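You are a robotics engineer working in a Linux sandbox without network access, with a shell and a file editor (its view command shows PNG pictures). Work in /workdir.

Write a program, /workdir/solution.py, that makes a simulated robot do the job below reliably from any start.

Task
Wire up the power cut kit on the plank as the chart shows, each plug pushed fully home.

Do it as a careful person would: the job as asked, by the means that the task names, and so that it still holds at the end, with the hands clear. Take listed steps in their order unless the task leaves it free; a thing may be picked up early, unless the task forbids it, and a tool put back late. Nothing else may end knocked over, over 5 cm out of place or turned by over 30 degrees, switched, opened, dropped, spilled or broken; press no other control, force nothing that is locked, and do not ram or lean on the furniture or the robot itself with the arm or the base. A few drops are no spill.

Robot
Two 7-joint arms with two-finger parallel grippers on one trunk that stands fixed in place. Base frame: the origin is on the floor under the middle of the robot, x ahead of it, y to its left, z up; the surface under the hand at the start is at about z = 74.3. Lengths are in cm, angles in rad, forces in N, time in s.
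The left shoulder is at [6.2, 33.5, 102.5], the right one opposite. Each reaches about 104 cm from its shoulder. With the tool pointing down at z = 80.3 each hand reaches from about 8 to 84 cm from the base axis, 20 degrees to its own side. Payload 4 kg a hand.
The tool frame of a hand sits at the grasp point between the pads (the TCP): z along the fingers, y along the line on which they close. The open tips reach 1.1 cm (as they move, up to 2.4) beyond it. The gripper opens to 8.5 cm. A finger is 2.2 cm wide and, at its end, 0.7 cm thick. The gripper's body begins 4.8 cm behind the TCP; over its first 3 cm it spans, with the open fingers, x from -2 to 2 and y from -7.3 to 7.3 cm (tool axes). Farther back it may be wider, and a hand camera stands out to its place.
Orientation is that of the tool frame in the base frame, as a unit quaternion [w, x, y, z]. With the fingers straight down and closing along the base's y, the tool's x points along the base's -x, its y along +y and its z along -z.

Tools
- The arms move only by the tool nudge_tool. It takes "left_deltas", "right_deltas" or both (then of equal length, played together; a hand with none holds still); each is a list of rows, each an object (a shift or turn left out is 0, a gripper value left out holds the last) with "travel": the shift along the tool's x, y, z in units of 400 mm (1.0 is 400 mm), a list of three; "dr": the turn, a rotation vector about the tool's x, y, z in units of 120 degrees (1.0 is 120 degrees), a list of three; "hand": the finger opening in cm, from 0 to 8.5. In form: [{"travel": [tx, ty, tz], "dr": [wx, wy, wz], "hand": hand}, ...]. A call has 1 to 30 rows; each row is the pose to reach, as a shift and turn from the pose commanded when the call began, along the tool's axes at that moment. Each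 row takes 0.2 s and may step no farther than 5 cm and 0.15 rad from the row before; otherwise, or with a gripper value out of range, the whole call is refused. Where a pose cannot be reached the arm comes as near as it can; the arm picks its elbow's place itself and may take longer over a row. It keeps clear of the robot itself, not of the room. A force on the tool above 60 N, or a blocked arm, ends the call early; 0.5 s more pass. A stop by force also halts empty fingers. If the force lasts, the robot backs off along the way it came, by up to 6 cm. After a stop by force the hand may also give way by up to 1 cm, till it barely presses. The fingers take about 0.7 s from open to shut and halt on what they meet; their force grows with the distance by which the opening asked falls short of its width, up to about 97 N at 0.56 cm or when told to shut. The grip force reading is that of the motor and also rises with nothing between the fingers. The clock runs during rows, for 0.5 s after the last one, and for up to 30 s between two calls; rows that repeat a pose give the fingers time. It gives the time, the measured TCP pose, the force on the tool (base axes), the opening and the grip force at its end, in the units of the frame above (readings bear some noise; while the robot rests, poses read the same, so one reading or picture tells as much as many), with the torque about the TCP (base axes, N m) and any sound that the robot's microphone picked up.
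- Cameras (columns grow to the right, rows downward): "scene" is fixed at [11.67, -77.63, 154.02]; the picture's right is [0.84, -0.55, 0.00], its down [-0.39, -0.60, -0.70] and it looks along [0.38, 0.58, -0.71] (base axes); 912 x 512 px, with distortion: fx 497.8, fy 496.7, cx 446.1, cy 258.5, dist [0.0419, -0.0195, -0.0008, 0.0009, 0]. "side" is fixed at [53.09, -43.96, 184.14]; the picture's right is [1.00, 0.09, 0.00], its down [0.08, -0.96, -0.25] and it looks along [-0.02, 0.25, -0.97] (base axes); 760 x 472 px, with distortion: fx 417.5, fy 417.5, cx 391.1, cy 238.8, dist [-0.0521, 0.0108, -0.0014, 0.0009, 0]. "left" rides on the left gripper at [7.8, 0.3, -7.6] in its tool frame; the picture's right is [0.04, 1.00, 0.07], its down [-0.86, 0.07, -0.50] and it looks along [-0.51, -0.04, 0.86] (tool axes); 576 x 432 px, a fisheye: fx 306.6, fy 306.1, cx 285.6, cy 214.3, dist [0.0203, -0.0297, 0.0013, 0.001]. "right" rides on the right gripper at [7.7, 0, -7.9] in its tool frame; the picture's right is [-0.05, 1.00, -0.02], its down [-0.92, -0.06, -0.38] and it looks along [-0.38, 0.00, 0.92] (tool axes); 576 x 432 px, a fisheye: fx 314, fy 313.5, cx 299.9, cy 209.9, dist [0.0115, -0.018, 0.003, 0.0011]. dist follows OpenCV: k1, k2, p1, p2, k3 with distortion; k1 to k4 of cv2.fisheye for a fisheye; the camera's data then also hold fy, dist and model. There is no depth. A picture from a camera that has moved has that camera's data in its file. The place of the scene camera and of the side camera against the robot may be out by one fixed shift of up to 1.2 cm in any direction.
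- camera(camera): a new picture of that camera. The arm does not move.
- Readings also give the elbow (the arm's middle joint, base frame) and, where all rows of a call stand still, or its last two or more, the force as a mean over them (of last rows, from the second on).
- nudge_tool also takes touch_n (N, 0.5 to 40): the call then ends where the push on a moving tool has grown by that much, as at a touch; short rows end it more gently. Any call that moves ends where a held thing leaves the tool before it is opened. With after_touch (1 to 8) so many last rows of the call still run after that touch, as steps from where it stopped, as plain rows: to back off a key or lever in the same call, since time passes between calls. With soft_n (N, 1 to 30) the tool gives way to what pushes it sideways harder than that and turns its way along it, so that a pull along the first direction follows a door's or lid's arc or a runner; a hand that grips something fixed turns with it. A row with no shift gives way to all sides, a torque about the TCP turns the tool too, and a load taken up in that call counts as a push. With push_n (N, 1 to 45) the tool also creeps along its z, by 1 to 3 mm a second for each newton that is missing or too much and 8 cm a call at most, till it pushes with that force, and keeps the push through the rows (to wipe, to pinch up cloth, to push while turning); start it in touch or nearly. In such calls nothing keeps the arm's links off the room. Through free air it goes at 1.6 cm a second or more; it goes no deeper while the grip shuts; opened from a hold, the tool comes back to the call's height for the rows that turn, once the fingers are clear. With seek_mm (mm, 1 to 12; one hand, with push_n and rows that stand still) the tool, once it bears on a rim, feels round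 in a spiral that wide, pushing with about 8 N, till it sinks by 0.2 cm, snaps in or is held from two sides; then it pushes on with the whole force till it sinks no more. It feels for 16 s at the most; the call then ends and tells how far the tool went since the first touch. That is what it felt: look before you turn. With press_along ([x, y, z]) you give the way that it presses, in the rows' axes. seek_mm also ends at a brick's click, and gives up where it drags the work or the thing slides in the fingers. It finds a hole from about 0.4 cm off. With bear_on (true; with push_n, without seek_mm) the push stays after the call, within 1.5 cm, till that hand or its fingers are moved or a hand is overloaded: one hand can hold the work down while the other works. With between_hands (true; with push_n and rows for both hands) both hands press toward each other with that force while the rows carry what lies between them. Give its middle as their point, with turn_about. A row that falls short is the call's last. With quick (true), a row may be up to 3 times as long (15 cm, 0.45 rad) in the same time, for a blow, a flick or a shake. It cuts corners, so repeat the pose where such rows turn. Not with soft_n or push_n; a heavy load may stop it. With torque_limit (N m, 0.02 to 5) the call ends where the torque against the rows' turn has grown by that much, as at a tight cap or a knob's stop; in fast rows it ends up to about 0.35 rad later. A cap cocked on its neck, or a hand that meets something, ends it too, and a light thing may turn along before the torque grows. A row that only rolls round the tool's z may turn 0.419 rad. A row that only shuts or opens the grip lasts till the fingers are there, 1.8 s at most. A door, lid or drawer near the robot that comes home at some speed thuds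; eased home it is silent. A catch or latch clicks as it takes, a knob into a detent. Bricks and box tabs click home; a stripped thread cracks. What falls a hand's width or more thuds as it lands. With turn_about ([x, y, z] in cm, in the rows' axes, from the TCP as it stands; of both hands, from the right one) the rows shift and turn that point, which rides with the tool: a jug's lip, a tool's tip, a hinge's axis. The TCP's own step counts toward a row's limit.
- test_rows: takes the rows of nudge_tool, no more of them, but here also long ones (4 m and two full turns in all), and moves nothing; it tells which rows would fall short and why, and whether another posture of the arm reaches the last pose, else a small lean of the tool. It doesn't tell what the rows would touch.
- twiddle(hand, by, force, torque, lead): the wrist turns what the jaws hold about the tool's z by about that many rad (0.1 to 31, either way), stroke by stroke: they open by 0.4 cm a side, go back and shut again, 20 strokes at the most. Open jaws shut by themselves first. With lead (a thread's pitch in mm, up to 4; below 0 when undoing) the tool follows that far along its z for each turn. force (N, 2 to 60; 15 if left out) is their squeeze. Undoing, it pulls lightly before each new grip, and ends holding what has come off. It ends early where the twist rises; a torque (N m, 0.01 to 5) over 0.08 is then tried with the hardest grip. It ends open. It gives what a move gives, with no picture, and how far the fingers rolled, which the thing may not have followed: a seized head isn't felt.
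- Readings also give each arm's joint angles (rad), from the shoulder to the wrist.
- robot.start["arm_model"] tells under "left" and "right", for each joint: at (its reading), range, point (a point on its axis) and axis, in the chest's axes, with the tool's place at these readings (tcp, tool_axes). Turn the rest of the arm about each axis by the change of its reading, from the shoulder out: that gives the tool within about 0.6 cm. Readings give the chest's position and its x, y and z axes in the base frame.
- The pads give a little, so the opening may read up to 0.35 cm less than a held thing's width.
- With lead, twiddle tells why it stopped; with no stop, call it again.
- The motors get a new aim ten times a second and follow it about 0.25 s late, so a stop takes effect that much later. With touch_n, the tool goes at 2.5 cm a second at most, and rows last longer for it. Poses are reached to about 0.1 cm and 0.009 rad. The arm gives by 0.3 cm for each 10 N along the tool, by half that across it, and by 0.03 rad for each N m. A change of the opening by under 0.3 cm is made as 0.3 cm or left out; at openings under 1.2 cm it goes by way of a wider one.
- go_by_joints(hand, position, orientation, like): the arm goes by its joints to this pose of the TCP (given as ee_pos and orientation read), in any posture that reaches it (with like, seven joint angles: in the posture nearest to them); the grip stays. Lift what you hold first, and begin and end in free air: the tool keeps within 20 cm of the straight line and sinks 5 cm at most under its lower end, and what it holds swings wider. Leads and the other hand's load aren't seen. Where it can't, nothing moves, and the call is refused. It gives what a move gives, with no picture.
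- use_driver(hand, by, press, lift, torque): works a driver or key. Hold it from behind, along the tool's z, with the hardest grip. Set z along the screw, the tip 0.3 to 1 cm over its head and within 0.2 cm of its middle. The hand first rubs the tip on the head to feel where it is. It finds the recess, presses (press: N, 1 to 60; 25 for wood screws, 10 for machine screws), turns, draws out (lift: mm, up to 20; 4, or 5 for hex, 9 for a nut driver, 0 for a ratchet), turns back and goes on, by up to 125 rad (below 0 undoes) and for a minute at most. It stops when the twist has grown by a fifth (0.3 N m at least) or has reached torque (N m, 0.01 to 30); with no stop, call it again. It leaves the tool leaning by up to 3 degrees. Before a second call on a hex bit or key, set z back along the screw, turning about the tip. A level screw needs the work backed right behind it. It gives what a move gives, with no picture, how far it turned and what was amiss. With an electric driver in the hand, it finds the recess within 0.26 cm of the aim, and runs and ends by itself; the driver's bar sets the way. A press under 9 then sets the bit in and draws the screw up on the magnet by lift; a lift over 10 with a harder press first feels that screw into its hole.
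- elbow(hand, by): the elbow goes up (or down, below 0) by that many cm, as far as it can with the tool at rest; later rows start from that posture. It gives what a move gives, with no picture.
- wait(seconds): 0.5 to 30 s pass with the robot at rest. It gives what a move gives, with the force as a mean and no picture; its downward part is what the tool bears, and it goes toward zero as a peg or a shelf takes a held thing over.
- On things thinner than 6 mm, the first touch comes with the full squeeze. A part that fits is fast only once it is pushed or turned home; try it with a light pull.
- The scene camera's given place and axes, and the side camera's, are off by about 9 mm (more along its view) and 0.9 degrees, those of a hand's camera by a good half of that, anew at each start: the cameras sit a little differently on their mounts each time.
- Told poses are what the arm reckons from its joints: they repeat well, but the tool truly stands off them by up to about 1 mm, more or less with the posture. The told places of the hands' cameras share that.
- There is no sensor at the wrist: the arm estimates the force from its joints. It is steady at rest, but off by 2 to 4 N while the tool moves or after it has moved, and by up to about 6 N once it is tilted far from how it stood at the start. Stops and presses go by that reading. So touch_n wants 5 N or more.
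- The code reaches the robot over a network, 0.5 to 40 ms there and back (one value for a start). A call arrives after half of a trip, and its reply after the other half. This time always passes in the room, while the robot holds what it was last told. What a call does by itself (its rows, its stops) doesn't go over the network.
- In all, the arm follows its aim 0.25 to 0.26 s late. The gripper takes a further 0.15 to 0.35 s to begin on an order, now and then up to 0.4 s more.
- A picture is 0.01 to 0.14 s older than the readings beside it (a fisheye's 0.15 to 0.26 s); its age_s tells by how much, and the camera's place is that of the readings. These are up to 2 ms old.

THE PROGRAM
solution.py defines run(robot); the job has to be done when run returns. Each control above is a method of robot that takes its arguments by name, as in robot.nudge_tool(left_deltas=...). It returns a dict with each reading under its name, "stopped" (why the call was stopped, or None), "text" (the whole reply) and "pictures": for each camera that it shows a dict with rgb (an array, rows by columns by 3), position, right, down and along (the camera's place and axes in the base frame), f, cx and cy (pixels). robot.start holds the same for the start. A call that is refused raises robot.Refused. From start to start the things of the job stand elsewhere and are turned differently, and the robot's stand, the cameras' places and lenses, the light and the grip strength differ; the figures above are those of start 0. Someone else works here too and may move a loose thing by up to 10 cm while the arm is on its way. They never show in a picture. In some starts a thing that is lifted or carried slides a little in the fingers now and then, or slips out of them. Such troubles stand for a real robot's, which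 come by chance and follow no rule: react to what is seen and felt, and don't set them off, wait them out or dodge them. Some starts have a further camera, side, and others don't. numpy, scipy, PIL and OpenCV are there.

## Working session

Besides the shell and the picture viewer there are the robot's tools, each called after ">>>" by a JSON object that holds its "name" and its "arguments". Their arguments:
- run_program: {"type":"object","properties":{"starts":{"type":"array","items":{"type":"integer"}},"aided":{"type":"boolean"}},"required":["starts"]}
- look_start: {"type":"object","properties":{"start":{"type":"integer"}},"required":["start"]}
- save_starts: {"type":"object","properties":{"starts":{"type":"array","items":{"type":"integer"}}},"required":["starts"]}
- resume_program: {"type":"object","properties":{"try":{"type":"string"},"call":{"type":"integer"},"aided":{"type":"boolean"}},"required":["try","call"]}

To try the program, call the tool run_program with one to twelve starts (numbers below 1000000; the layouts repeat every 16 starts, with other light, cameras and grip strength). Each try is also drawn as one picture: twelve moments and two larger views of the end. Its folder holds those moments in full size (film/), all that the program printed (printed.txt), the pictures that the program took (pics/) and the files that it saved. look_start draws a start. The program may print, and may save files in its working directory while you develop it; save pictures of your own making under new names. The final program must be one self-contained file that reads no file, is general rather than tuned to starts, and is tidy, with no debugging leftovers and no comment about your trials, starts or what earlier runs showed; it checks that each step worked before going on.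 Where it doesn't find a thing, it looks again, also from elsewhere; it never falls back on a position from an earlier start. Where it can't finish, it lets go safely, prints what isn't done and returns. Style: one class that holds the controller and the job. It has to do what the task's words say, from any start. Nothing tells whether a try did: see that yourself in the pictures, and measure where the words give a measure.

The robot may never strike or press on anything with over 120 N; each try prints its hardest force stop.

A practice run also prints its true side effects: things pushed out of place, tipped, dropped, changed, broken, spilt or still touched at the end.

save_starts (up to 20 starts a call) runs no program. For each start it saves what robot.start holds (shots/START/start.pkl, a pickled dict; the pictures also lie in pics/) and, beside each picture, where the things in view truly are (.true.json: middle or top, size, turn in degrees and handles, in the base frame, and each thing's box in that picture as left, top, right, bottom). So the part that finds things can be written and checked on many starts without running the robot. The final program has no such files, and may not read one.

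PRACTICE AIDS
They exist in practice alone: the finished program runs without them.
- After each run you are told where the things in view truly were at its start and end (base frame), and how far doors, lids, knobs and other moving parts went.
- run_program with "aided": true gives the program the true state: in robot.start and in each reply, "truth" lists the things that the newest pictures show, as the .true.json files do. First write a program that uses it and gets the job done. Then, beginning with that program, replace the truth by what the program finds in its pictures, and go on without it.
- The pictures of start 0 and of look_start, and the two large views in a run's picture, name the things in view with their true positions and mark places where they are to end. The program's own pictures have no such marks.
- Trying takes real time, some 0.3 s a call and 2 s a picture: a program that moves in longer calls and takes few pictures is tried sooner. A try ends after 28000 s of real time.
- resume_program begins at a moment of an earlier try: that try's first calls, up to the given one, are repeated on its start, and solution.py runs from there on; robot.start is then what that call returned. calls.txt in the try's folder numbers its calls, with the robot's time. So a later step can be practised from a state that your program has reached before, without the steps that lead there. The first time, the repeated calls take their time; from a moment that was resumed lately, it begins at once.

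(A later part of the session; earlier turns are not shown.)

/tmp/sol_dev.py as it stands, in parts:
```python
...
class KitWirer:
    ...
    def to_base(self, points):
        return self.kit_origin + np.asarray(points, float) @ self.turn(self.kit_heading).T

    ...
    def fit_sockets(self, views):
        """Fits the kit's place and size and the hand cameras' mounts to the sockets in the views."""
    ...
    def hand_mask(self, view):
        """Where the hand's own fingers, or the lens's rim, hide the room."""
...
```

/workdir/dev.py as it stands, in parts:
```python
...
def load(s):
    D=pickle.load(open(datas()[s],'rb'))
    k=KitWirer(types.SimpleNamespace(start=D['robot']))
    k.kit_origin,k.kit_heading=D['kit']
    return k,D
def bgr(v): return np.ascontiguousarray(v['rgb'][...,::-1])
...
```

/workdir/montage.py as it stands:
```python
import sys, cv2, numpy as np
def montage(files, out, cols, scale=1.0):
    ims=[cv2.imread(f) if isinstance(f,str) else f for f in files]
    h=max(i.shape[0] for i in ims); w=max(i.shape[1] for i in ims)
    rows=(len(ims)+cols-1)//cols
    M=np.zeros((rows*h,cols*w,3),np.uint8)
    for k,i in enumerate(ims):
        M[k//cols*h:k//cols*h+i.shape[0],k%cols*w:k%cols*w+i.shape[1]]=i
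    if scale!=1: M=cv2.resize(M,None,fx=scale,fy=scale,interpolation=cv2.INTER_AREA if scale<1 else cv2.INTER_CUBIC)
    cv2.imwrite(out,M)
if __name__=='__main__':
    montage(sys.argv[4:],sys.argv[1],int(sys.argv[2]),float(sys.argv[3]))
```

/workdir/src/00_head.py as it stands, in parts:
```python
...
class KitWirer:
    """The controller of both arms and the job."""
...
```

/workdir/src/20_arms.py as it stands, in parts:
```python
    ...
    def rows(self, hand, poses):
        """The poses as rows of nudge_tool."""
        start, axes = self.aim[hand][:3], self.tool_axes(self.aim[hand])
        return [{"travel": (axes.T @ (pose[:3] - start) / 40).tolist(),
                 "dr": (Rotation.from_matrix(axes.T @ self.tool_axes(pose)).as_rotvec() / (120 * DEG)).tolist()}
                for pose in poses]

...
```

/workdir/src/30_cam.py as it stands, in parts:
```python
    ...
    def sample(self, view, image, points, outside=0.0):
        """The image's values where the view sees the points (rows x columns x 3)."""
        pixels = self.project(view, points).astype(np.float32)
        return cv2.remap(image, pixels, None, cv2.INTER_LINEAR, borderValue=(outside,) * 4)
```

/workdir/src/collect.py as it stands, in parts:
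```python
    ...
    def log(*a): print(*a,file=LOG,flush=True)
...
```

```bash
cd /workdir && for s in 0 4; do grep -v '^  ' runs/010_start$s/log.txt | sed -E "s/'name': '[a-z]+ plug', //g; s/'size': \[[^]]*\], //g; s/'centre': //g; s/'foot_top_z'://g; s/np.float32//g; s/array//g; s/'//g" | grep -v 'poke [3-6]' | grep -v '^push' | cut -c1-190 | head -48; done
```

```text
True (48, 48, ([3, 4, 5, 5, 6, 6, 5, 6, 5, 3]), np.float64(0.21649716117123544)) 74.3378389908491
74.3
===== red PANEL [{[58.2, -6.4, 74.9], yaw: -161.0, tilt: 90,  [74.3, 75.5]}, {[60.3, -8.2, 74.9], yaw: -178.0, tilt: 90,  [74.3, 75.5]}]
opening 1.21
marks [((0.97355473), ([ 0.  , -0.02, -0.18]))]
held truth {[62.5, -3.1, 79.1], yaw: -99.0, tilt: 90,  [78.5, 79.7]} [-4.19  0.09  0.02]
poke 0 [ 0.15 -0.04 -0.08] [-0.46 -0.27 -1.5 ]
poke 1 [ 0.12 -0.01  0.01] [ 1.25 -0.21 -3.8 ]
poke 2 [ 0.14 -0.03 -0.03] [-0.44  0.24 -2.5 ]
===== red solar panel [{[59.6, -4.0, 75.3], yaw: -103.0, tilt: 94,  [74.5, 76.1]}, {[60.4, -9.8, 74.9], yaw: -179.0, tilt: 90,  [74.3, 75.5]}]
opening 1.24
marks [((0.9688053), ([ 0.  , -0.03, -0.1 ]))]
held truth {[66.7, 25.0, 79.2], yaw: -99.0, tilt: 93,  [78.5, 80.0]} [-4.25 -0.01  0.08]
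poke 0 [ 0.1   0.02 -0.09] [-0.82 -1.24 -2.8 ]
poke 1 [-0.03 -0.08  0.26] [-0.55  0.32 -0.9 ]
poke 2 [ 0.14  0.01 -0.2 ] [-0.45 -0.37 -2.1 ]
===== black RADIO [{[43.0, 12.8, 74.8], yaw: 119.0, tilt: 90,  [74.3, 75.3]}, {[54.5, 12.3, 74.8], yaw: 162.0, tilt: 90,  [74.3, 75.3]}]
opening 1.64
marks [((0.97387016), ([ 0.  , -0.  , -0.13]))]
held truth {[61.8, -7.7, 79.1], yaw: -99.0, tilt: 90,  [78.6, 79.6]} [-4.18 -0.05  0.03]
poke 0 [ 0.19 -0.01  0.03] [-1.66 -1.06 -0.3 ]
poke 1 [ 0.2  -0.03  0.21] [-0.18 -0.13 -1.8 ]
poke 2 [-0.    0.   -0.16] [-2.47  0.94 -1.2 ]
===== black radio [{[38.2, 11.8, 74.8], yaw: 54.0, tilt: 89,  [74.2, 75.3]}, {[57.7, -7.7, 74.8], yaw: -157.0, tilt: 90,  [74.3, 75.3]}]
opening 1.64
marks [((0.9346209), ([ 0.  , -0.03, -0.07]))]
held truth {[64.7, 11.7, 79.0], yaw: -99.0, tilt: 90,  [78.5, 79.5]} [-4.2   0.   -0.09]
poke 0 [0.23 0.01 0.02] [-1.99 -1.52 -0.1 ]
poke 1 [ 0.22 -0.06  0.19] [-1.76 -0.37 -0.8 ]
poke 2 [ 0.04 -0.   -0.23] [-2.34  0.75 -1.6 ]
===== yellow PHONES [{[47.2, 3.5, 74.8], yaw: -25.0, tilt: 90,  [74.3, 75.3]}, {[47.4, -0.3, 74.8], yaw: -12.0, tilt: 90,  [74.3, 75.3]}]
opening 1.64
marks [((0.9673938), ([ 0.  , -0.01, -0.16]))]
held truth {[61.1, -12.3, 79.0], yaw: -99.0, tilt: 90,  [78.5, 79.5]} [-4.16 -0.2  -0.08]
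poke 0 [ 0.19 -0.09 -0.18] [ 3.34  0.01 -1.8 ]
poke 1 [ 0.02 -0.12  0.21] [ 0.9  -1.28 -1.7 ]
poke 2 [ 0.24 -0.   -0.15] [ 0.24 -0.87 -0.7 ]
===== yellow phone dock [{[57.8, -10.6, 75.0], yaw: -94.0, tilt: 78,  [74.1, 76.0]}, {[47.3, -1.2, 74.8], yaw: 4.0, tilt: 90,  [74.3, 75.3]}]
opening 1.64
marks [((0.97130734), ([0.  , 0.01, 0.02]))]
held truth {[58.1, -31.4, 79.2], yaw: -99.0, tilt: 78,  [78.3, 80.1]} [-4.21 -0.02  0.11]
poke 0 [ 0.13  0.   -0.03] [0.2  0.03 0.  ]
poke 1 [0.33 0.   0.19] [ 0.3  -0.66  0.1 ]
===== green LAMP 1 [{[42.1, -54.4, 74.9], yaw: 125.0, tilt: 90,  [74.3, 75.5]}, {[46.1, -60.6, 74.9], yaw: 123.0, tilt: 90,  [74.3, 75.5]}]
opening 1.21
marks [((0.97831553), ([ 0.  , -0.02, -0.01]))]
held truth {[60.4, -16.5, 79.1], yaw: -99.0, tilt: 91,  [78.4, 79.7]} [-4.21  0.05  0.02]
poke 0 [ 0.28  0.02 -0.13] [1.03 0.56 0.9 ]
True (53, 53, ([2, 4, 6, 7, 7, 7, 7, 5, 5, 3]), np.float64(0.31023358623042)) 73.25634758774655
73.3
===== red PANEL [{[54.9, 13.0, 74.0], yaw: -173.0, tilt: 90,  [73.3, 74.6]}, {[59.3, 13.5, 74.0], yaw: -173.0, tilt: 90,  [73.3, 74.6]}]
opening 1.2
marks [((0.97265816), ([ 0.  , -0.02, -0.07]))]
held truth {[66.2, 6.6, 78.0], yaw: -89.0, tilt: 90,  [77.4, 78.7]} [-4.29 -0.06  0.02]
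poke 0 [ 0.2  -0.06 -0.02] [-0.74  1.92  0.8 ]
poke 1 [ 0.31 -0.07  0.1 ] [0.73 0.88 1.2 ]
===== red solar panel [{[54.2, 12.1, 74.0], yaw: -143.0, tilt: 90,  [73.3, 74.6]}, {[69.2, 6.7, 78.1], yaw: -89.0, tilt: 89,  [77.5, 78.7]}]
opening 1.2
marks [((0.977659), ([ 0.  , -0.03,  0.43]))]
held truth {[65.5, 35.1, 78.0], yaw: -89.0, tilt: 90,  [77.4, 78.6]} [-4.12  0.02 -0.01]
poke 0 [ 0.14  0.   -0.06] [-1.    0.03  0.8 ]
poke 1 [ 0.17 -0.05  0.14] [ 0.58 -0.72  1.4 ]
poke 2 [ 0.08 -0.02 -0.09] [-1.14 -1.27 -0.1 ]
===== black RADIO [{[44.4, 16.6, 73.8], yaw: 143.0, tilt: 90,  [73.3, 74.3]}, {[48.0, 14.6, 73.8], yaw: 142.0, tilt: 90,  [73.3, 74.3]}]
opening 1.68
marks [((0.9508733), ([ 0.  , -0.01, -0.1 ]))]
held truth {[66.5, 2.2, 78.1], yaw: -89.0, tilt: 90,  [77.5, 78.6]} [-4.13  0.03  0.12]
poke 0 [ 0.1  -0.03 -0.  ] [-1.19  0.34  0.  ]
poke 1 [0.09 0.03 0.02] [-0.8   0.02  1.1 ]
poke 2 [ 0.06 -0.03  0.01] [-0.21 -0.29  0.9 ]
===== black radio [{[43.9, 16.1, 73.8], yaw: 101.0, tilt: 90,  [73.3, 74.3]}, {[61.9, 1.1, 73.8], yaw: -150.0, tilt: 90,  [73.3, 74.4]}]
opening 1.64
marks [((0.9284877), ([ 0.  , -0.03,  0.21]))]
held truth {[65.7, 21.6, 78.0], yaw: -88.0, tilt: 89,  [77.5, 78.5]} [-4.32 -0.08  0.03]
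poke 0 [ 0.25 -0.07  0.08] [0.62 0.78 0.6 ]
poke 1 [ 0.32 -0.04  0.1 ] [-1.75  1.65  0.9 ]
===== yellow PHONES [{[60.5, -8.5, 73.9], yaw: 25.0, tilt: 90,  [73.3, 74.4]}, {[57.6, -4.2, 73.8], yaw: -10.0, tilt: 90,  [73.3, 74.3]}]
opening 1.64
marks [((0.8723908), ([ 0.  ,  0.02, -0.12]))]
held truth {[66.4, -2.1, 78.1], yaw: -88.0, tilt: 90,  [77.6, 78.6]} [-4.36  0.23  0.08]
poke 0 [0.25 0.36 0.49] [-0.41 -0.39  3.3 ]
===== yellow phone dock [{[62.7, -7.0, 73.8], yaw: -113.0, tilt: 90,  [73.3, 74.3]}, {[68.4, -2.1, 74.5], yaw: -108.0, tilt: 97,  [73.7, 75.3]}]
opening 1.68
marks [((0.90939355), ([ 0.  ,  0.  , -0.23]))]
held truth {[67.0, -21.9, 78.0], yaw: -88.0, tilt: 90,  [77.5, 78.5]} [-4.39 -0.07  0.02]
poke 0 [0.19 0.02 0.12] [-2.51 -0.32  3.5 ]
poke 1 [ 0.22 -0.02  0.12] [-0.58  0.52  1.8 ]
poke 2 [ 0.   -0.01 -0.23] [-0.41 -0.19  2.2 ]
===== green LAMP 1 [{[49.3, -42.3, 74.3], yaw: 131.0, tilt: 76,  [73.1, 75.4]}, {[52.5, -50.5, 74.0], yaw: 175.0, tilt: 90,  [73.3, 74.6]}]
opening 1.2
marks [((0.93925864), ([ 0.  , -0.02,  0.2 ]))]
held truth {[66.8, -6.9, 78.1], yaw: -89.0, tilt: 77,  [77.0, 79.2]} [-4.11 -0.08  0.07]
poke 0 [-0.06 -0.04  0.03] [-2.41 -0.43  2.4 ]
poke 1 [-0.05 -0.03  0.12] [-1.75 -1.55  1.5 ]
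poke 2 [-0.09 -0.05 -0.2 ] [-1.25 -1.76  2.4 ]
===== green green lamp [{[63.1, -8.1, 74.2], yaw: 167.0, tilt: 102,  [73.2, 75.3]}, {[56.3, -41.4, 74.0], yaw: -26.0, tilt: 90,  [73.3, 74.6]}]
```

```bash
cd /workdir && python - <<'E'
from dev import *
ims=[]
for s in (0,4):
    D=pickle.load(open('runs/010_start%d/data.pkl'%s,'rb')); rows=[]
    for n,v,T in D['held']:
        im=bgr(v)[60:330,190:390].copy(); cv2.putText(im,n,(2,12),0,.45,(255,255,0))
        if n=='hover': rows.append([im,im*0,im*0])
        else: rows[-1][1 if n=='grasp' else 2]=im
    ims+=[r[j] for j in range(3) for r in rows]
montage(ims,'v/a.png',10,.9)
E
```

```text
(no output)
```

View /workdir/v/a.png

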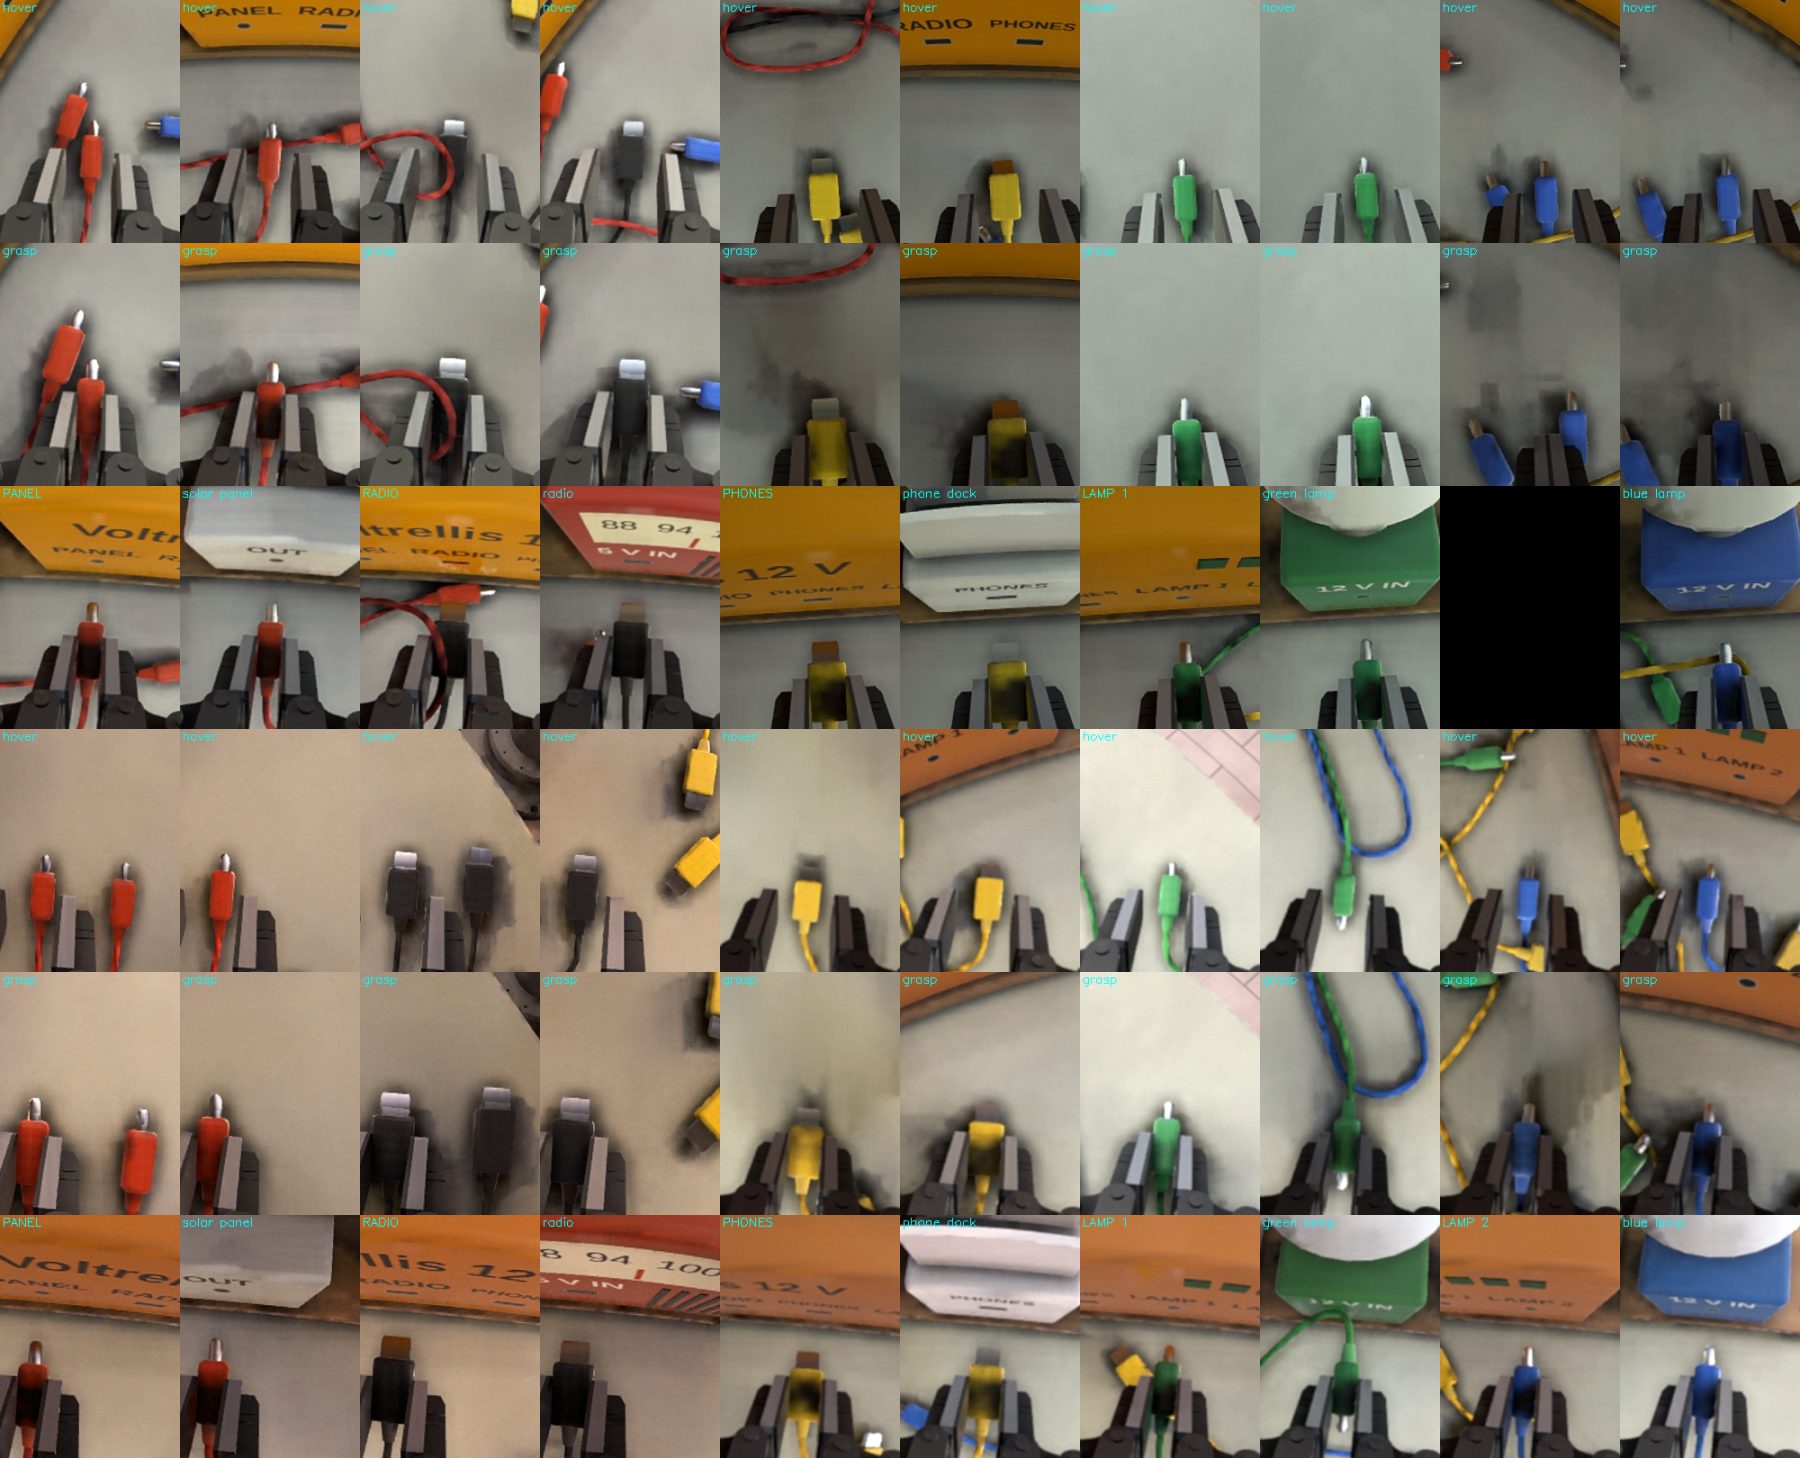

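```bash
cd /workdir && cat > t7.py <<'E'
import re,sys
for s in sys.argv[1:]:
    print('##',s); out=''
    for l in open('runs/010_start%s/log.txt'%s):
        n=[float(x) for x in re.findall(r'-?\d+\.?\d*',l.split("['")[0])]
        if l.startswith('====='): print(out); out=l.split('[')[0][6:]
        elif l.startswith('opening'): out+=' o%.2f'%n[0]
        elif l.startswith('held'): out+=' tilt%d off%s'%(n[7],n[-3:])
        elif l.startswith('poke'): out+=' p%.2f'%n[1]
        elif l.startswith('push'): out+=' |%.2f,%.1f,%.1f:%.0f,%.0f,%.0f'%tuple(n[:6])+('*' if 'snap' in l else '')
    print(out)
E
python t7.py 12 25 23 4
```

```text
## 12

red PANEL  o1.17 tilt90 off[-4.27, -0.0, -0.09] p0.36 |0.36,-0.0,-0.1:-8,2,4 |0.36,-0.0,-0.1:-14,3,6 |0.37,-0.0,-0.1:-18,3,8 |0.36,-0.0,-0.1:-24,4,10 |0.37,-0.0,-0.1:-30,5,12 |0.37,-0.0,-0.1:-31,5,14 |0.38,-0.0,-0.1:-33,6,18
red solar panel  o1.17 tilt90 off[-4.27, -0.09, -0.18] p0.22 p0.39 |0.39,0.0,0.1:-8,3,2 |0.41,0.0,0.0:-12,3,4 |0.51,0.0,0.0:-17,2,6 |0.56,0.0,0.0:-21,1,7 |0.70,-0.0,0.0:-25,1,8 |1.02,0.0,0.0:-24,1,7*
black RADIO  o1.61 tilt87 off[-4.27, -0.03, 0.02] p0.28 |0.28,0.0,0.2:-8,1,3 |0.38,0.0,0.1:-12,2,5 |0.44,0.0,0.2:-18,3,7 |0.57,-0.0,0.2:-20,3,8 |0.56,-0.0,0.1:-25,4,9 |0.65,-0.0,-0.1:-30,5,9 |0.67,-0.0,-0.2:-32,5,11
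black radio  o1.61 tilt90 off[-4.25, -0.03, -0.04] p0.45 |0.44,-0.0,0.1:-8,2,4 |0.47,-0.0,0.1:-12,2,6 |0.57,-0.0,0.1:-16,3,7 |0.95,-0.0,0.1:-14,3,7*
yellow PHONES  o1.61 tilt90 off[-4.2, 0.26, 0.02] p0.42 |0.43,0.2,0.5:-6,0,0 |0.43,0.2,0.5:-11,-1,1 |0.43,0.3,0.4:-17,-2,3 |0.43,0.3,0.3:-21,-2,3 |0.43,0.3,0.3:-27,-3,5 |0.43,0.3,0.2:-28,-3,6 |0.42,0.3,0.2:-29,-2,8
yellow phone dock  o1.61 tilt89 off[-4.21, 0.05, 0.03] p0.23 p0.27 |0.31,0.0,0.1:-8,-0,-0 |0.38,0.0,0.0:-12,-1,2 |0.42,-0.0,0.0:-16,-2,3 |0.54,-0.0,0.0:-17,-2,4 |1.00,-0.0,0.1:-16,-3,3*
green LAMP 1  o1.17 tilt90 off[-4.47, 0.01, -0.17] p0.25 |0.25,0.0,-0.2:-7,3,3 |0.26,0.0,-0.2:-13,5,5 |0.26,0.0,-0.2:-17,6,7 |0.33,-0.1,-0.1:-22,6,9 |0.33,-0.1,-0.1:-29,8,13 |0.34,-0.1,-0.1:-31,8,14 |0.35,-0.1,-0.1:-32,7,16
green green lamp  o0.00
blue LAMP 2  o0.00
blue blue lamp  o1.17 tilt88 off[-4.68, 0.09, 0.18] p0.38 |0.39,0.2,-0.0:-7,-0,0 |0.42,0.1,-0.0:-11,-1,2 |0.43,0.1,-0.0:-16,-1,4 |0.43,0.1,-0.0:-22,-1,7 |0.44,0.1,-0.0:-27,-0,9 |0.43,0.1,-0.0:-33,-0,12 |0.44,0.1,-0.0:-37,0,13
## 25

red PANEL  o1.18 tilt90 off[-4.11, 0.03, -0.1] p0.58 |0.58,-0.1,-0.0:-8,-0,2 |0.84,-0.1,-0.0:-9,-0,2*
red solar panel  o1.18 tilt90 off[-4.17, -0.03, -0.05] p0.43 |0.44,-0.0,-0.1:-5,-0,-0 |0.50,0.0,-0.1:-10,-1,2 |0.61,-0.0,-0.1:-15,-2,4 |0.75,0.0,-0.1:-18,-2,5 |0.97,-0.0,-0.1:-18,-1,4 |1.11,-0.0,-0.0:-23,-2,6*
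black RADIO  o1.60 tilt90 off[-4.23, -0.09, 0.1] p0.54 |0.54,-0.0,-0.1:-8,0,1 |0.67,0.0,-0.1:-10,0,2 |0.80,0.0,-0.1:-12,1,3 |1.08,0.0,-0.1:-12,1,1*
black radio  o1.60 tilt87 off[-3.97, -0.05, 0.19] p0.31 |0.31,-0.0,0.1:-5,-1,1 |0.36,-0.0,0.1:-12,-0,2 |0.41,-0.0,0.1:-17,1,4 |0.48,-0.0,0.0:-21,0,6 |0.84,-0.1,-0.1:-20,1,4*
yellow PHONES  o1.60 tilt90 off[-4.49, 0.09, -0.01] p0.38 |0.38,0.1,-0.0:-8,-2,-2 |0.37,0.2,-0.1:-13,-2,-1 |0.38,0.2,-0.1:-18,-3,1 |0.38,0.2,-0.2:-22,-3,0 |0.36,0.3,-0.2:-25,-4,1 |0.37,0.4,-0.3:-27,-4,4 |0.37,0.4,-0.3:-28,-4,4
yellow phone dock  o1.60 tilt89 off[-4.22, -0.02, -0.04] p0.48 |0.48,-0.0,-0.1:-8,1,-0 |0.61,-0.0,-0.1:-11,1,-0 |0.62,-0.0,-0.1:-16,1,2 |0.84,0.0,-0.1:-17,1,1 |1.08,-0.0,-0.1:-17,-1,2*
green LAMP 1  o0.00
green green lamp  o0.00
blue LAMP 2  o1.18 tilt91 off[-4.45, -0.01, -0.03] p0.57 |0.58,-0.1,-0.0:-6,1,-2 |0.57,-0.1,-0.0:-10,1,-0 |0.80,-0.1,0.0:-12,-1,0 |1.03,-0.0,0.0:-12,-0,3*
blue blue lamp  o1.18 tilt90 off[-4.23, 0.08, -0.05] p0.37 |0.37,0.0,-0.1:-7,-1,-1 |0.45,0.1,-0.0:-11,-1,1 |0.55,0.1,-0.0:-15,-1,3 |0.74,0.0,-0.0:-15,-1,4 |0.99,0.1,-0.0:-17,-2,3*
## 23

red PANEL  o1.19 tilt91 off[-4.31, -0.07, -0.06] p0.38 |0.38,-0.0,-0.0:-6,0,3 |0.38,-0.0,-0.0:-12,0,6 |0.59,0.0,0.0:-15,2,7 |0.65,0.1,0.0:-17,1,7 |0.66,0.1,0.0:-23,2,10 |0.91,0.0,0.0:-22,3,10 |1.14,0.0,0.0:-26,2,10*
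red solar panel  o1.19 tilt92 off[-3.96, -0.01, 0.03] p0.21 p0.08 p0.21 p0.06 p0.19 p0.05 p0.18
black RADIO  o1.63 tilt93 off[-4.29, -0.1, -0.16] p0.30 |0.30,0.0,-0.0:-2,2,2 |0.31,0.0,-0.0:-9,3,4 |0.32,0.0,-0.0:-12,3,5 |0.58,0.0,0.0:-13,3,7 |0.87,0.0,0.0:-15,3,8*
black radio  o1.60 tilt91 off[-4.3, -0.04, 0.16] p0.41 |0.42,0.0,-0.0:-3,2,-1 |0.42,0.0,-0.0:-8,2,0 |0.47,0.0,-0.0:-13,2,4 |0.63,0.0,-0.0:-15,2,5 |0.95,0.0,-0.0:-14,4,4*
yellow PHONES  o1.60 tilt92 off[-4.05, -0.06, 0.04] p0.17 p0.13 p0.23 p0.05 p0.09 p0.01 p0.01
yellow phone dock  o1.60 tilt91 off[-4.07, -0.18, -0.06] p0.31 |0.31,-0.1,-0.0:-6,1,1 |0.32,-0.1,-0.0:-12,1,3 |0.52,-0.0,-0.0:-12,2,4 |0.80,-0.0,-0.0:-13,1,4 |0.99,-0.0,-0.0:-14,1,6*
green LAMP 1  o1.19 tilt92 off[-3.93, -0.1, -0.16] p0.11 p0.19 p-0.01 p0.02 p0.05 p0.06 p-0.06
green green lamp  o1.16 tilt89 off[-4.24, -0.14, -0.05] p0.33 |0.32,-0.1,-0.0:-6,1,-0 |0.35,-0.0,-0.0:-10,1,1 |0.36,-0.0,-0.0:-16,1,3 |0.36,-0.0,-0.0:-23,0,7 |0.37,-0.0,-0.0:-28,-1,8 |0.37,-0.0,-0.0:-34,-1,10 |1.08,0.0,0.1:-27,2,10*
blue LAMP 2  o1.16 tilt90 off[-4.01, -0.13, 0.05] p0.19 p0.12 p0.14 p0.12 p0.13 p0.10 p0.09
blue blue lamp  o1.16 tilt90 off[-4.18, -0.06, -0.07] p0.22 p0.23 p0.13 p0.14 p0.11 p0.28 |0.29,-0.0,0.2:-6,2,-1 |0.29,-0.0,0.2:-11,1,1 |0.43,0.1,0.2:-16,2,3 |0.52,0.1,0.2:-20,2,5 |0.63,0.1,0.2:-23,1,4 |0.91,0.1,0.2:-23,2,5*
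## 4

red PANEL  o1.20 tilt90 off[-4.29, -0.06, 0.02] p0.20 p0.31 |0.31,-0.1,0.1:-6,1,1 |0.32,-0.1,0.1:-10,2,2 |0.39,-0.0,0.1:-15,3,3 |0.52,-0.0,0.1:-19,4,4 |0.56,-0.0,0.1:-23,4,6 |0.77,-0.0,0.1:-25,4,6 |0.99,-0.0,0.1:-30,4,7*
red solar panel  o1.20 tilt90 off[-4.12, 0.02, -0.01] p0.14 p0.17 p0.08 p0.14 p0.05 p0.17 p0.02
black RADIO  o1.68 tilt90 off[-4.13, 0.03, 0.12] p0.10 p0.09 p0.06 p-0.11 p0.03 p-0.15 p-0.13
black radio  o1.64 tilt89 off[-4.32, -0.08, 0.03] p0.25 p0.32 |0.31,-0.0,0.1:-8,3,3 |0.32,-0.0,0.1:-12,3,5 |0.52,-0.1,0.1:-14,2,7 |0.53,-0.1,0.1:-20,2,10 |0.53,-0.1,0.1:-26,3,13 |0.53,-0.1,0.1:-30,3,14 |0.89,-0.1,0.0:-29,4,13*
yellow PHONES  o1.64 tilt90 off[-4.36, 0.23, 0.08] p0.25 |0.25,0.4,0.5:-7,-1,5 |0.25,0.4,0.5:-12,-2,7 |0.25,0.4,0.5:-18,-4,9 |0.25,0.4,0.5:-22,-4,10 |0.26,0.4,0.5:-28,-5,12 |0.26,0.4,0.3:-29,-5,14 |0.26,0.4,0.2:-29,-4,14
yellow phone dock  o1.68 tilt90 off[-4.39, -0.07, 0.02] p0.19 p0.22 p0.00 p0.10 p0.20 p-0.01 p-0.01
green LAMP 1  o1.20 tilt77 off[-4.11, -0.08, 0.07] p-0.06 p-0.05 p-0.09 p-0.07 p-0.08 p0.10 p-0.09
green green lamp  o1.23 tilt90 off[-4.07, -0.15, 0.05] p-0.27 p-0.21 p-0.23 p-0.26 p-0.21 p-0.22 p-0.22
blue LAMP 2  o1.23 tilt90 off[-4.24, -0.08, 0.08] p0.09 p0.16 p0.09 p0.02 p0.13 p0.05 p0.03
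blue blue lamp  o1.27 tilt90 off[-4.17, -0.03, -0.04] p-0.04 p0.05 p-0.08 p-0.02 p-0.06 p0.11 p-0.12
```

```bash
cd /workdir && show(){ awk "/^===== $2/{f=1} f{print; n++} n>$3{exit}" runs/010_start$1/log.txt | sed -E "s/'name': '[a-z]+ plug', //g; s/'size': \[[^]]*\], //g; s/'centre': //g; s/'foot_top_z'://g; s/  +/ /g" | cut -c1-230; }; show 12 "yellow PHONES" 11; show 25 "green LAMP" 4;  show 12 "green green" 4; show 12 "blue LAMP" 4; show 2 "blue LAMP" 4; show 0 "blue LAMP" 4; show 2 "black radio" 3; python -c "
from dev import *
k,D=load(0); print(D['robot']['arm_model']['right'])"
```

```text
===== yellow PHONES [{[54.6, -6.7, 74.5], 'yaw': 1.0, 'tilt': 90, [74.1, 75.0]}, {[59.0, -6.6, 74.5], 'yaw': 1.0, 'tilt': 90, [74.1, 75.0]}]
 nudge right [59.36 -7.71 81.22 1.58 0.53 -0.01] [-0.1 1.6 -1.1] [-0.17 0.97 -0.64 1.48 -0.02 0.69 1.4 ] 2.64 339.4 
 nudge right [59.31 -7.61 77.23 1.58 0.54 -0.01] [-0.1 1.7 0. ] [-0.16 1.04 -0.62 1.49 0. 0.62 1.42] 2.64 342.7 
 nudge right [59.32 -7.62 77.24 1.58 0.54 -0.01] [0. 1.7 0.4] [-0.16 1.04 -0.62 1.49 0. 0.62 1.42] 1.61 344.0 
opening 1.61
 nudge right [64.14 -3.16 81.26 -0.12 0.52 0.01] [-2.2 1.6 -1. ] [ 1.08 0.96 0.8 1.56 -0.64 0.45 -0.27] 1.61 352.2 
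marks [(np.float32(0.85082364), array([ 0. , -0.02, -0.12]))]
held truth {[65.2, -3.2, 78.6], 'yaw': -96.0, 'tilt': 90, [78.1, 79.1]} [-4.2 0.26 0.02]
 nudge right [65.69 -3.34 81.28 -0.12 0.52 0.01] [-2.3 2.6 -1. ] [ 1.04 0.98 0.79 1.51 -0.64 0.47 -0.27] 1.61 354.1 
 nudge right [66.3 -3.32 81.27 -0.12 0.52 0.01] [-1.6 2.1 -1.9] [ 1.03 0.98 0.79 1.49 -0.63 0.49 -0.27] 1.61 357.6 stopped in row 15 (right hand): the force on the tool changed by as mu 
poke 0 [0.42 0.27 0.46] [-1.83 1.9 -1.9 ]
 nudge right [66.28 -3.44 81.27 -0.12 0.53 0.01] [-5.9 0.8 0.3] [ 1.03 0.98 0.79 1.5 -0.63 0.48 -0.26] 1.61 358.7 
===== green LAMP 1 [{[50.8, -43.0, 74.0], 'yaw': 153.0, 'tilt': 90, [73.4, 74.6]}, {[58.0, -42.5, 74.0], 'yaw': 126.0, 'tilt': 90, [73.4, 74.6]}]
 nudge right [ 59.18 -41.72 81.77 -2.52 0.48 0.06] [-12.2 3.8 29. ] [ 0.31 1.11 0.73 1.04 -0.27 1.46 -2.28] 2.32 457.9 
 nudge right [ 59.28 -41.74 81.56 -2.53 0.47 0.09] [-2.4 3. 0.7] [ 0.33 1.1 0.74 1.08 -0.27 1.41 -2.29] 2.24 460.2 stopped in row 3 (right hand): the force on the tool changed by as muc 
 nudge right [ 59.28 -41.7 81.54 -2.52 0.47 0.08] [1.4 1.4 0.3] [ 0.32 1.11 0.74 1.07 -0.27 1.43 -2.29] 0.0 461.5 
opening 0.0
===== green green lamp [{[66.9, -8.1, 78.6], 'yaw': -97.0, 'tilt': 88, [77.9, 79.2]}, {[44.9, -34.0, 74.7], 'yaw': -137.0, 'tilt': 90, [74.1, 75.3]}]
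 nudge right [ 44.02 -33.01 80.84 -0.82 0.53 0. ] [-2.2 -0.6 -0.5] [ 0.96 0.68 0.8 2.37 0.31 0.03 -1.48] 2.24 523.6 
 nudge right [ 44.07 -33.02 77.54 -0.82 0.53 0. ] [-1.7 2.4 1.5] [ 0.93 0.79 0.76 2.38 0.28 -0.07 -1.49] 2.24 527.1 stopped in row 8 (right hand): the force on the tool changed by as muc 
 nudge right [ 44.07 -33.03 77.54 -0.82 0.53 0. ] [-1.8 1.7 -0.6] [ 0.93 0.79 0.76 2.38 0.28 -0.07 -1.49] 0.0 528.4 
opening 0.0
===== blue LAMP 2 [{[57.3, -14.3, 74.6], 'yaw': 12.0, 'tilt': 90, [74.1, 75.2]}, {[63.8, -15.5, 74.6], 'yaw': 43.0, 'tilt': 90, [74.1, 75.2]}]
 nudge right [ 64.83 -16.44 83.27 2.33 0.5 -0.05] [-18. -7.8 35.5] [ 0.06 1.15 -0.02 0.72 -0.39 1.57 2.33] 2.05 557.7 
 nudge right [ 64.98 -16.55 83.26 2.34 0.49 -0.07] [-3.7 -1.2 2.3] [ 0.05 1.13 -0.03 0.76 -0.39 1.53 2.35] 2.16 560.0 stopped in row 3 (right hand): the force on the tool changed by as muc 
 nudge right [ 64.97 -16.42 83.08 2.33 0.5 -0.06] [ 0.4 0.9 -2. ] [ 0.06 1.15 -0.03 0.74 -0.39 1.55 2.34] 0.0 561.1 
opening 0.0
===== blue LAMP 2 [{[51.9, -29.5, 73.9], 'yaw': -10.0, 'tilt': 90, [73.3, 74.5]}, {[54.0, -28.2, 73.9], 'yaw': 3.0, 'tilt': 90, [73.3, 74.5]}]
 nudge right [ 54.13 -29.54 80.01 1.62 0.52 0. ] [-2.4 -1.5 0.6] [-0.48 0.87 -0.4 1.64 -0.27 0.84 2.02] 2.24 576.2 
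 nudge right [ 54.19 -29.59 77.11 1.62 0.52 0. ] [-1.5 -0.4 1.9] [-0.48 0.92 -0.4 1.64 -0.26 0.78 2.04] 2.24 579.6 stopped in row 8 (right hand): the force on the tool changed by as muc 
 nudge right [ 54.09 -29.47 77.11 1.62 0.52 0. ] [-0.8 -0.4 0.4] [-0.48 0.92 -0.4 1.64 -0.27 0.78 2.04] 0.0 581.0 
opening 0.0
===== blue LAMP 2 [{[52.6, -8.0, 75.1], 'yaw': -37.0, 'tilt': 82, [74.2, 76.0]}, {[54.2, -9.9, 74.9], 'yaw': -61.0, 'tilt': 90, [74.3, 75.5]}]
 nudge right [ 53.04 -10.52 80.97 0.51 0.53 0. ] [ 1.9 -1.1 -1.5] [ 0.38 0.62 -0.05 2.12 0.15 -0.13 -0.06] 2.17 711.4 
 nudge right [ 53.14 -10.55 78. 0.51 0.52 0. ] [1.3 1. 0.6] [ 0.39 0.7 -0.03 2.13 0.14 -0.21 -0.05] 2.17 714.9 stopped in row 8 (right hand): the force on the tool changed by as muc 
 nudge right [ 53.07 -10.5 78.03 0.51 0.53 0. ] [ 1.8 0. -0.4] [ 0.39 0.7 -0.03 2.13 0.14 -0.21 -0.05] 0.0 716.0 stopped in row 1 (right hand): the held thing left the tool; the comma 
opening 0.0
===== black radio [{[39.9, -0.7, 67.7], 'yaw': 78.0, 'tilt': 17, [65.4, 70.0]}, {[69.5, -13.3, 78.1], 'yaw': -104.0, 'tilt': 89, [77.5, 78.6]}]
 nudge left [41.21 -1.02 80.04 2.93 0.53 0. ] [ 0.2 -0.1 1.1] [ 0.39 1.12 -0.59 1.09 0.24 1.49 2.48] 2.69 270.6 
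 nudge left [41.24 -0.97 76. -3.35 0.52 0. ] [-0.1 0.3 -0.9] [ 0.39 1.18 -0.57 1.1 0.26 1.42 2.49] 2.69 273.9 
 nudge left [41.24 -0.97 76. -3.35 0.52 0. ] [-0.4 0.4 -0.7] [ 0.39 1.18 -0.57 1.1 0.26 1.42 2.49] 0.0 275.3 
{'at': [2.14012, -0.39095, 1.43798, 1.59837, 0.38973, 1.59436, 2.43945], 'range': [[-3.05433, 3.05433], [-2.19911, 2.19911], [-3.05433, 3.05433], [0.03491, 2.53073], [-3.05433, 3.05433], [-2.04204, 2.04204], [-3.05433, 3.05433]], 'point': [[6.0, -33.0, -12.84], [6.45, -32.71, 0.0], [11.31, -39.12, 19.45], [15.25, -45.42, 39.14], [30.76, -31.51, 39.9], [38.83, -24.66, 40.17], [38.86, -24.66, 23.42]], 'axis': [[0.0, 0.0, 1.0], [-0.8423, -0.539, 0.0], [-0.2054, 0.321, -0.9246], [-0.6055, 0.7005, 0.3777], [-0.763, -0.646, -0.0249], [-0.6461, 0.7632, -0.0023], [-0.0025, 0.0009, 1.0]], 'slides': [False, False, False, False, False, False, False], 'tcp': [38.9, -24.67, 9.22], 'tool_axes': [[-1.0, -0.0004, -0.0025], [-0.0004, 1.0, -0.0009], [0.0025, -0.0009, -1.0]]}
```

```bash
cd /workdir && cat > t8.py <<'E'
from dev import *
import sys
def ortho(k,V,c=.14):
    x=np.arange(6,-36,-c); u=np.arange(58,-58,-c)
    P=k.to_base(np.stack(np.broadcast_arrays(x[:,None],u[None],.5),-1)); best=np.zeros(P.shape[:2]); out=np.zeros(P.shape,np.uint8)
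    for v in V:
        im=k.sample(v,bgr(v),P); d=1/np.linalg.norm(P-v['place'],axis=2)*k.sample(v,(~k.hand_mask(v)).astype(np.float32),P)
        out[d>best]=im[d>best]; best=np.maximum(best,d)
    return out
ims=[]
for s in (2,25,23):
    D=pickle.load(open('runs/010_start%d/data.pkl'%s,'rb')); k=KitWirer(types.SimpleNamespace(start=D['robot'])); k.kit_origin,k.kit_heading=D['kit']; k.fit_sockets(D['cal'])
    ims.append([ortho(k,D['stages'][i][1],.19) for i in (0,1,3,5,7,10)])
montage([r[i] for i in range(6) for r in ims],'v/a.png',3)
E
python t8.py
```

```text
(no output)
```

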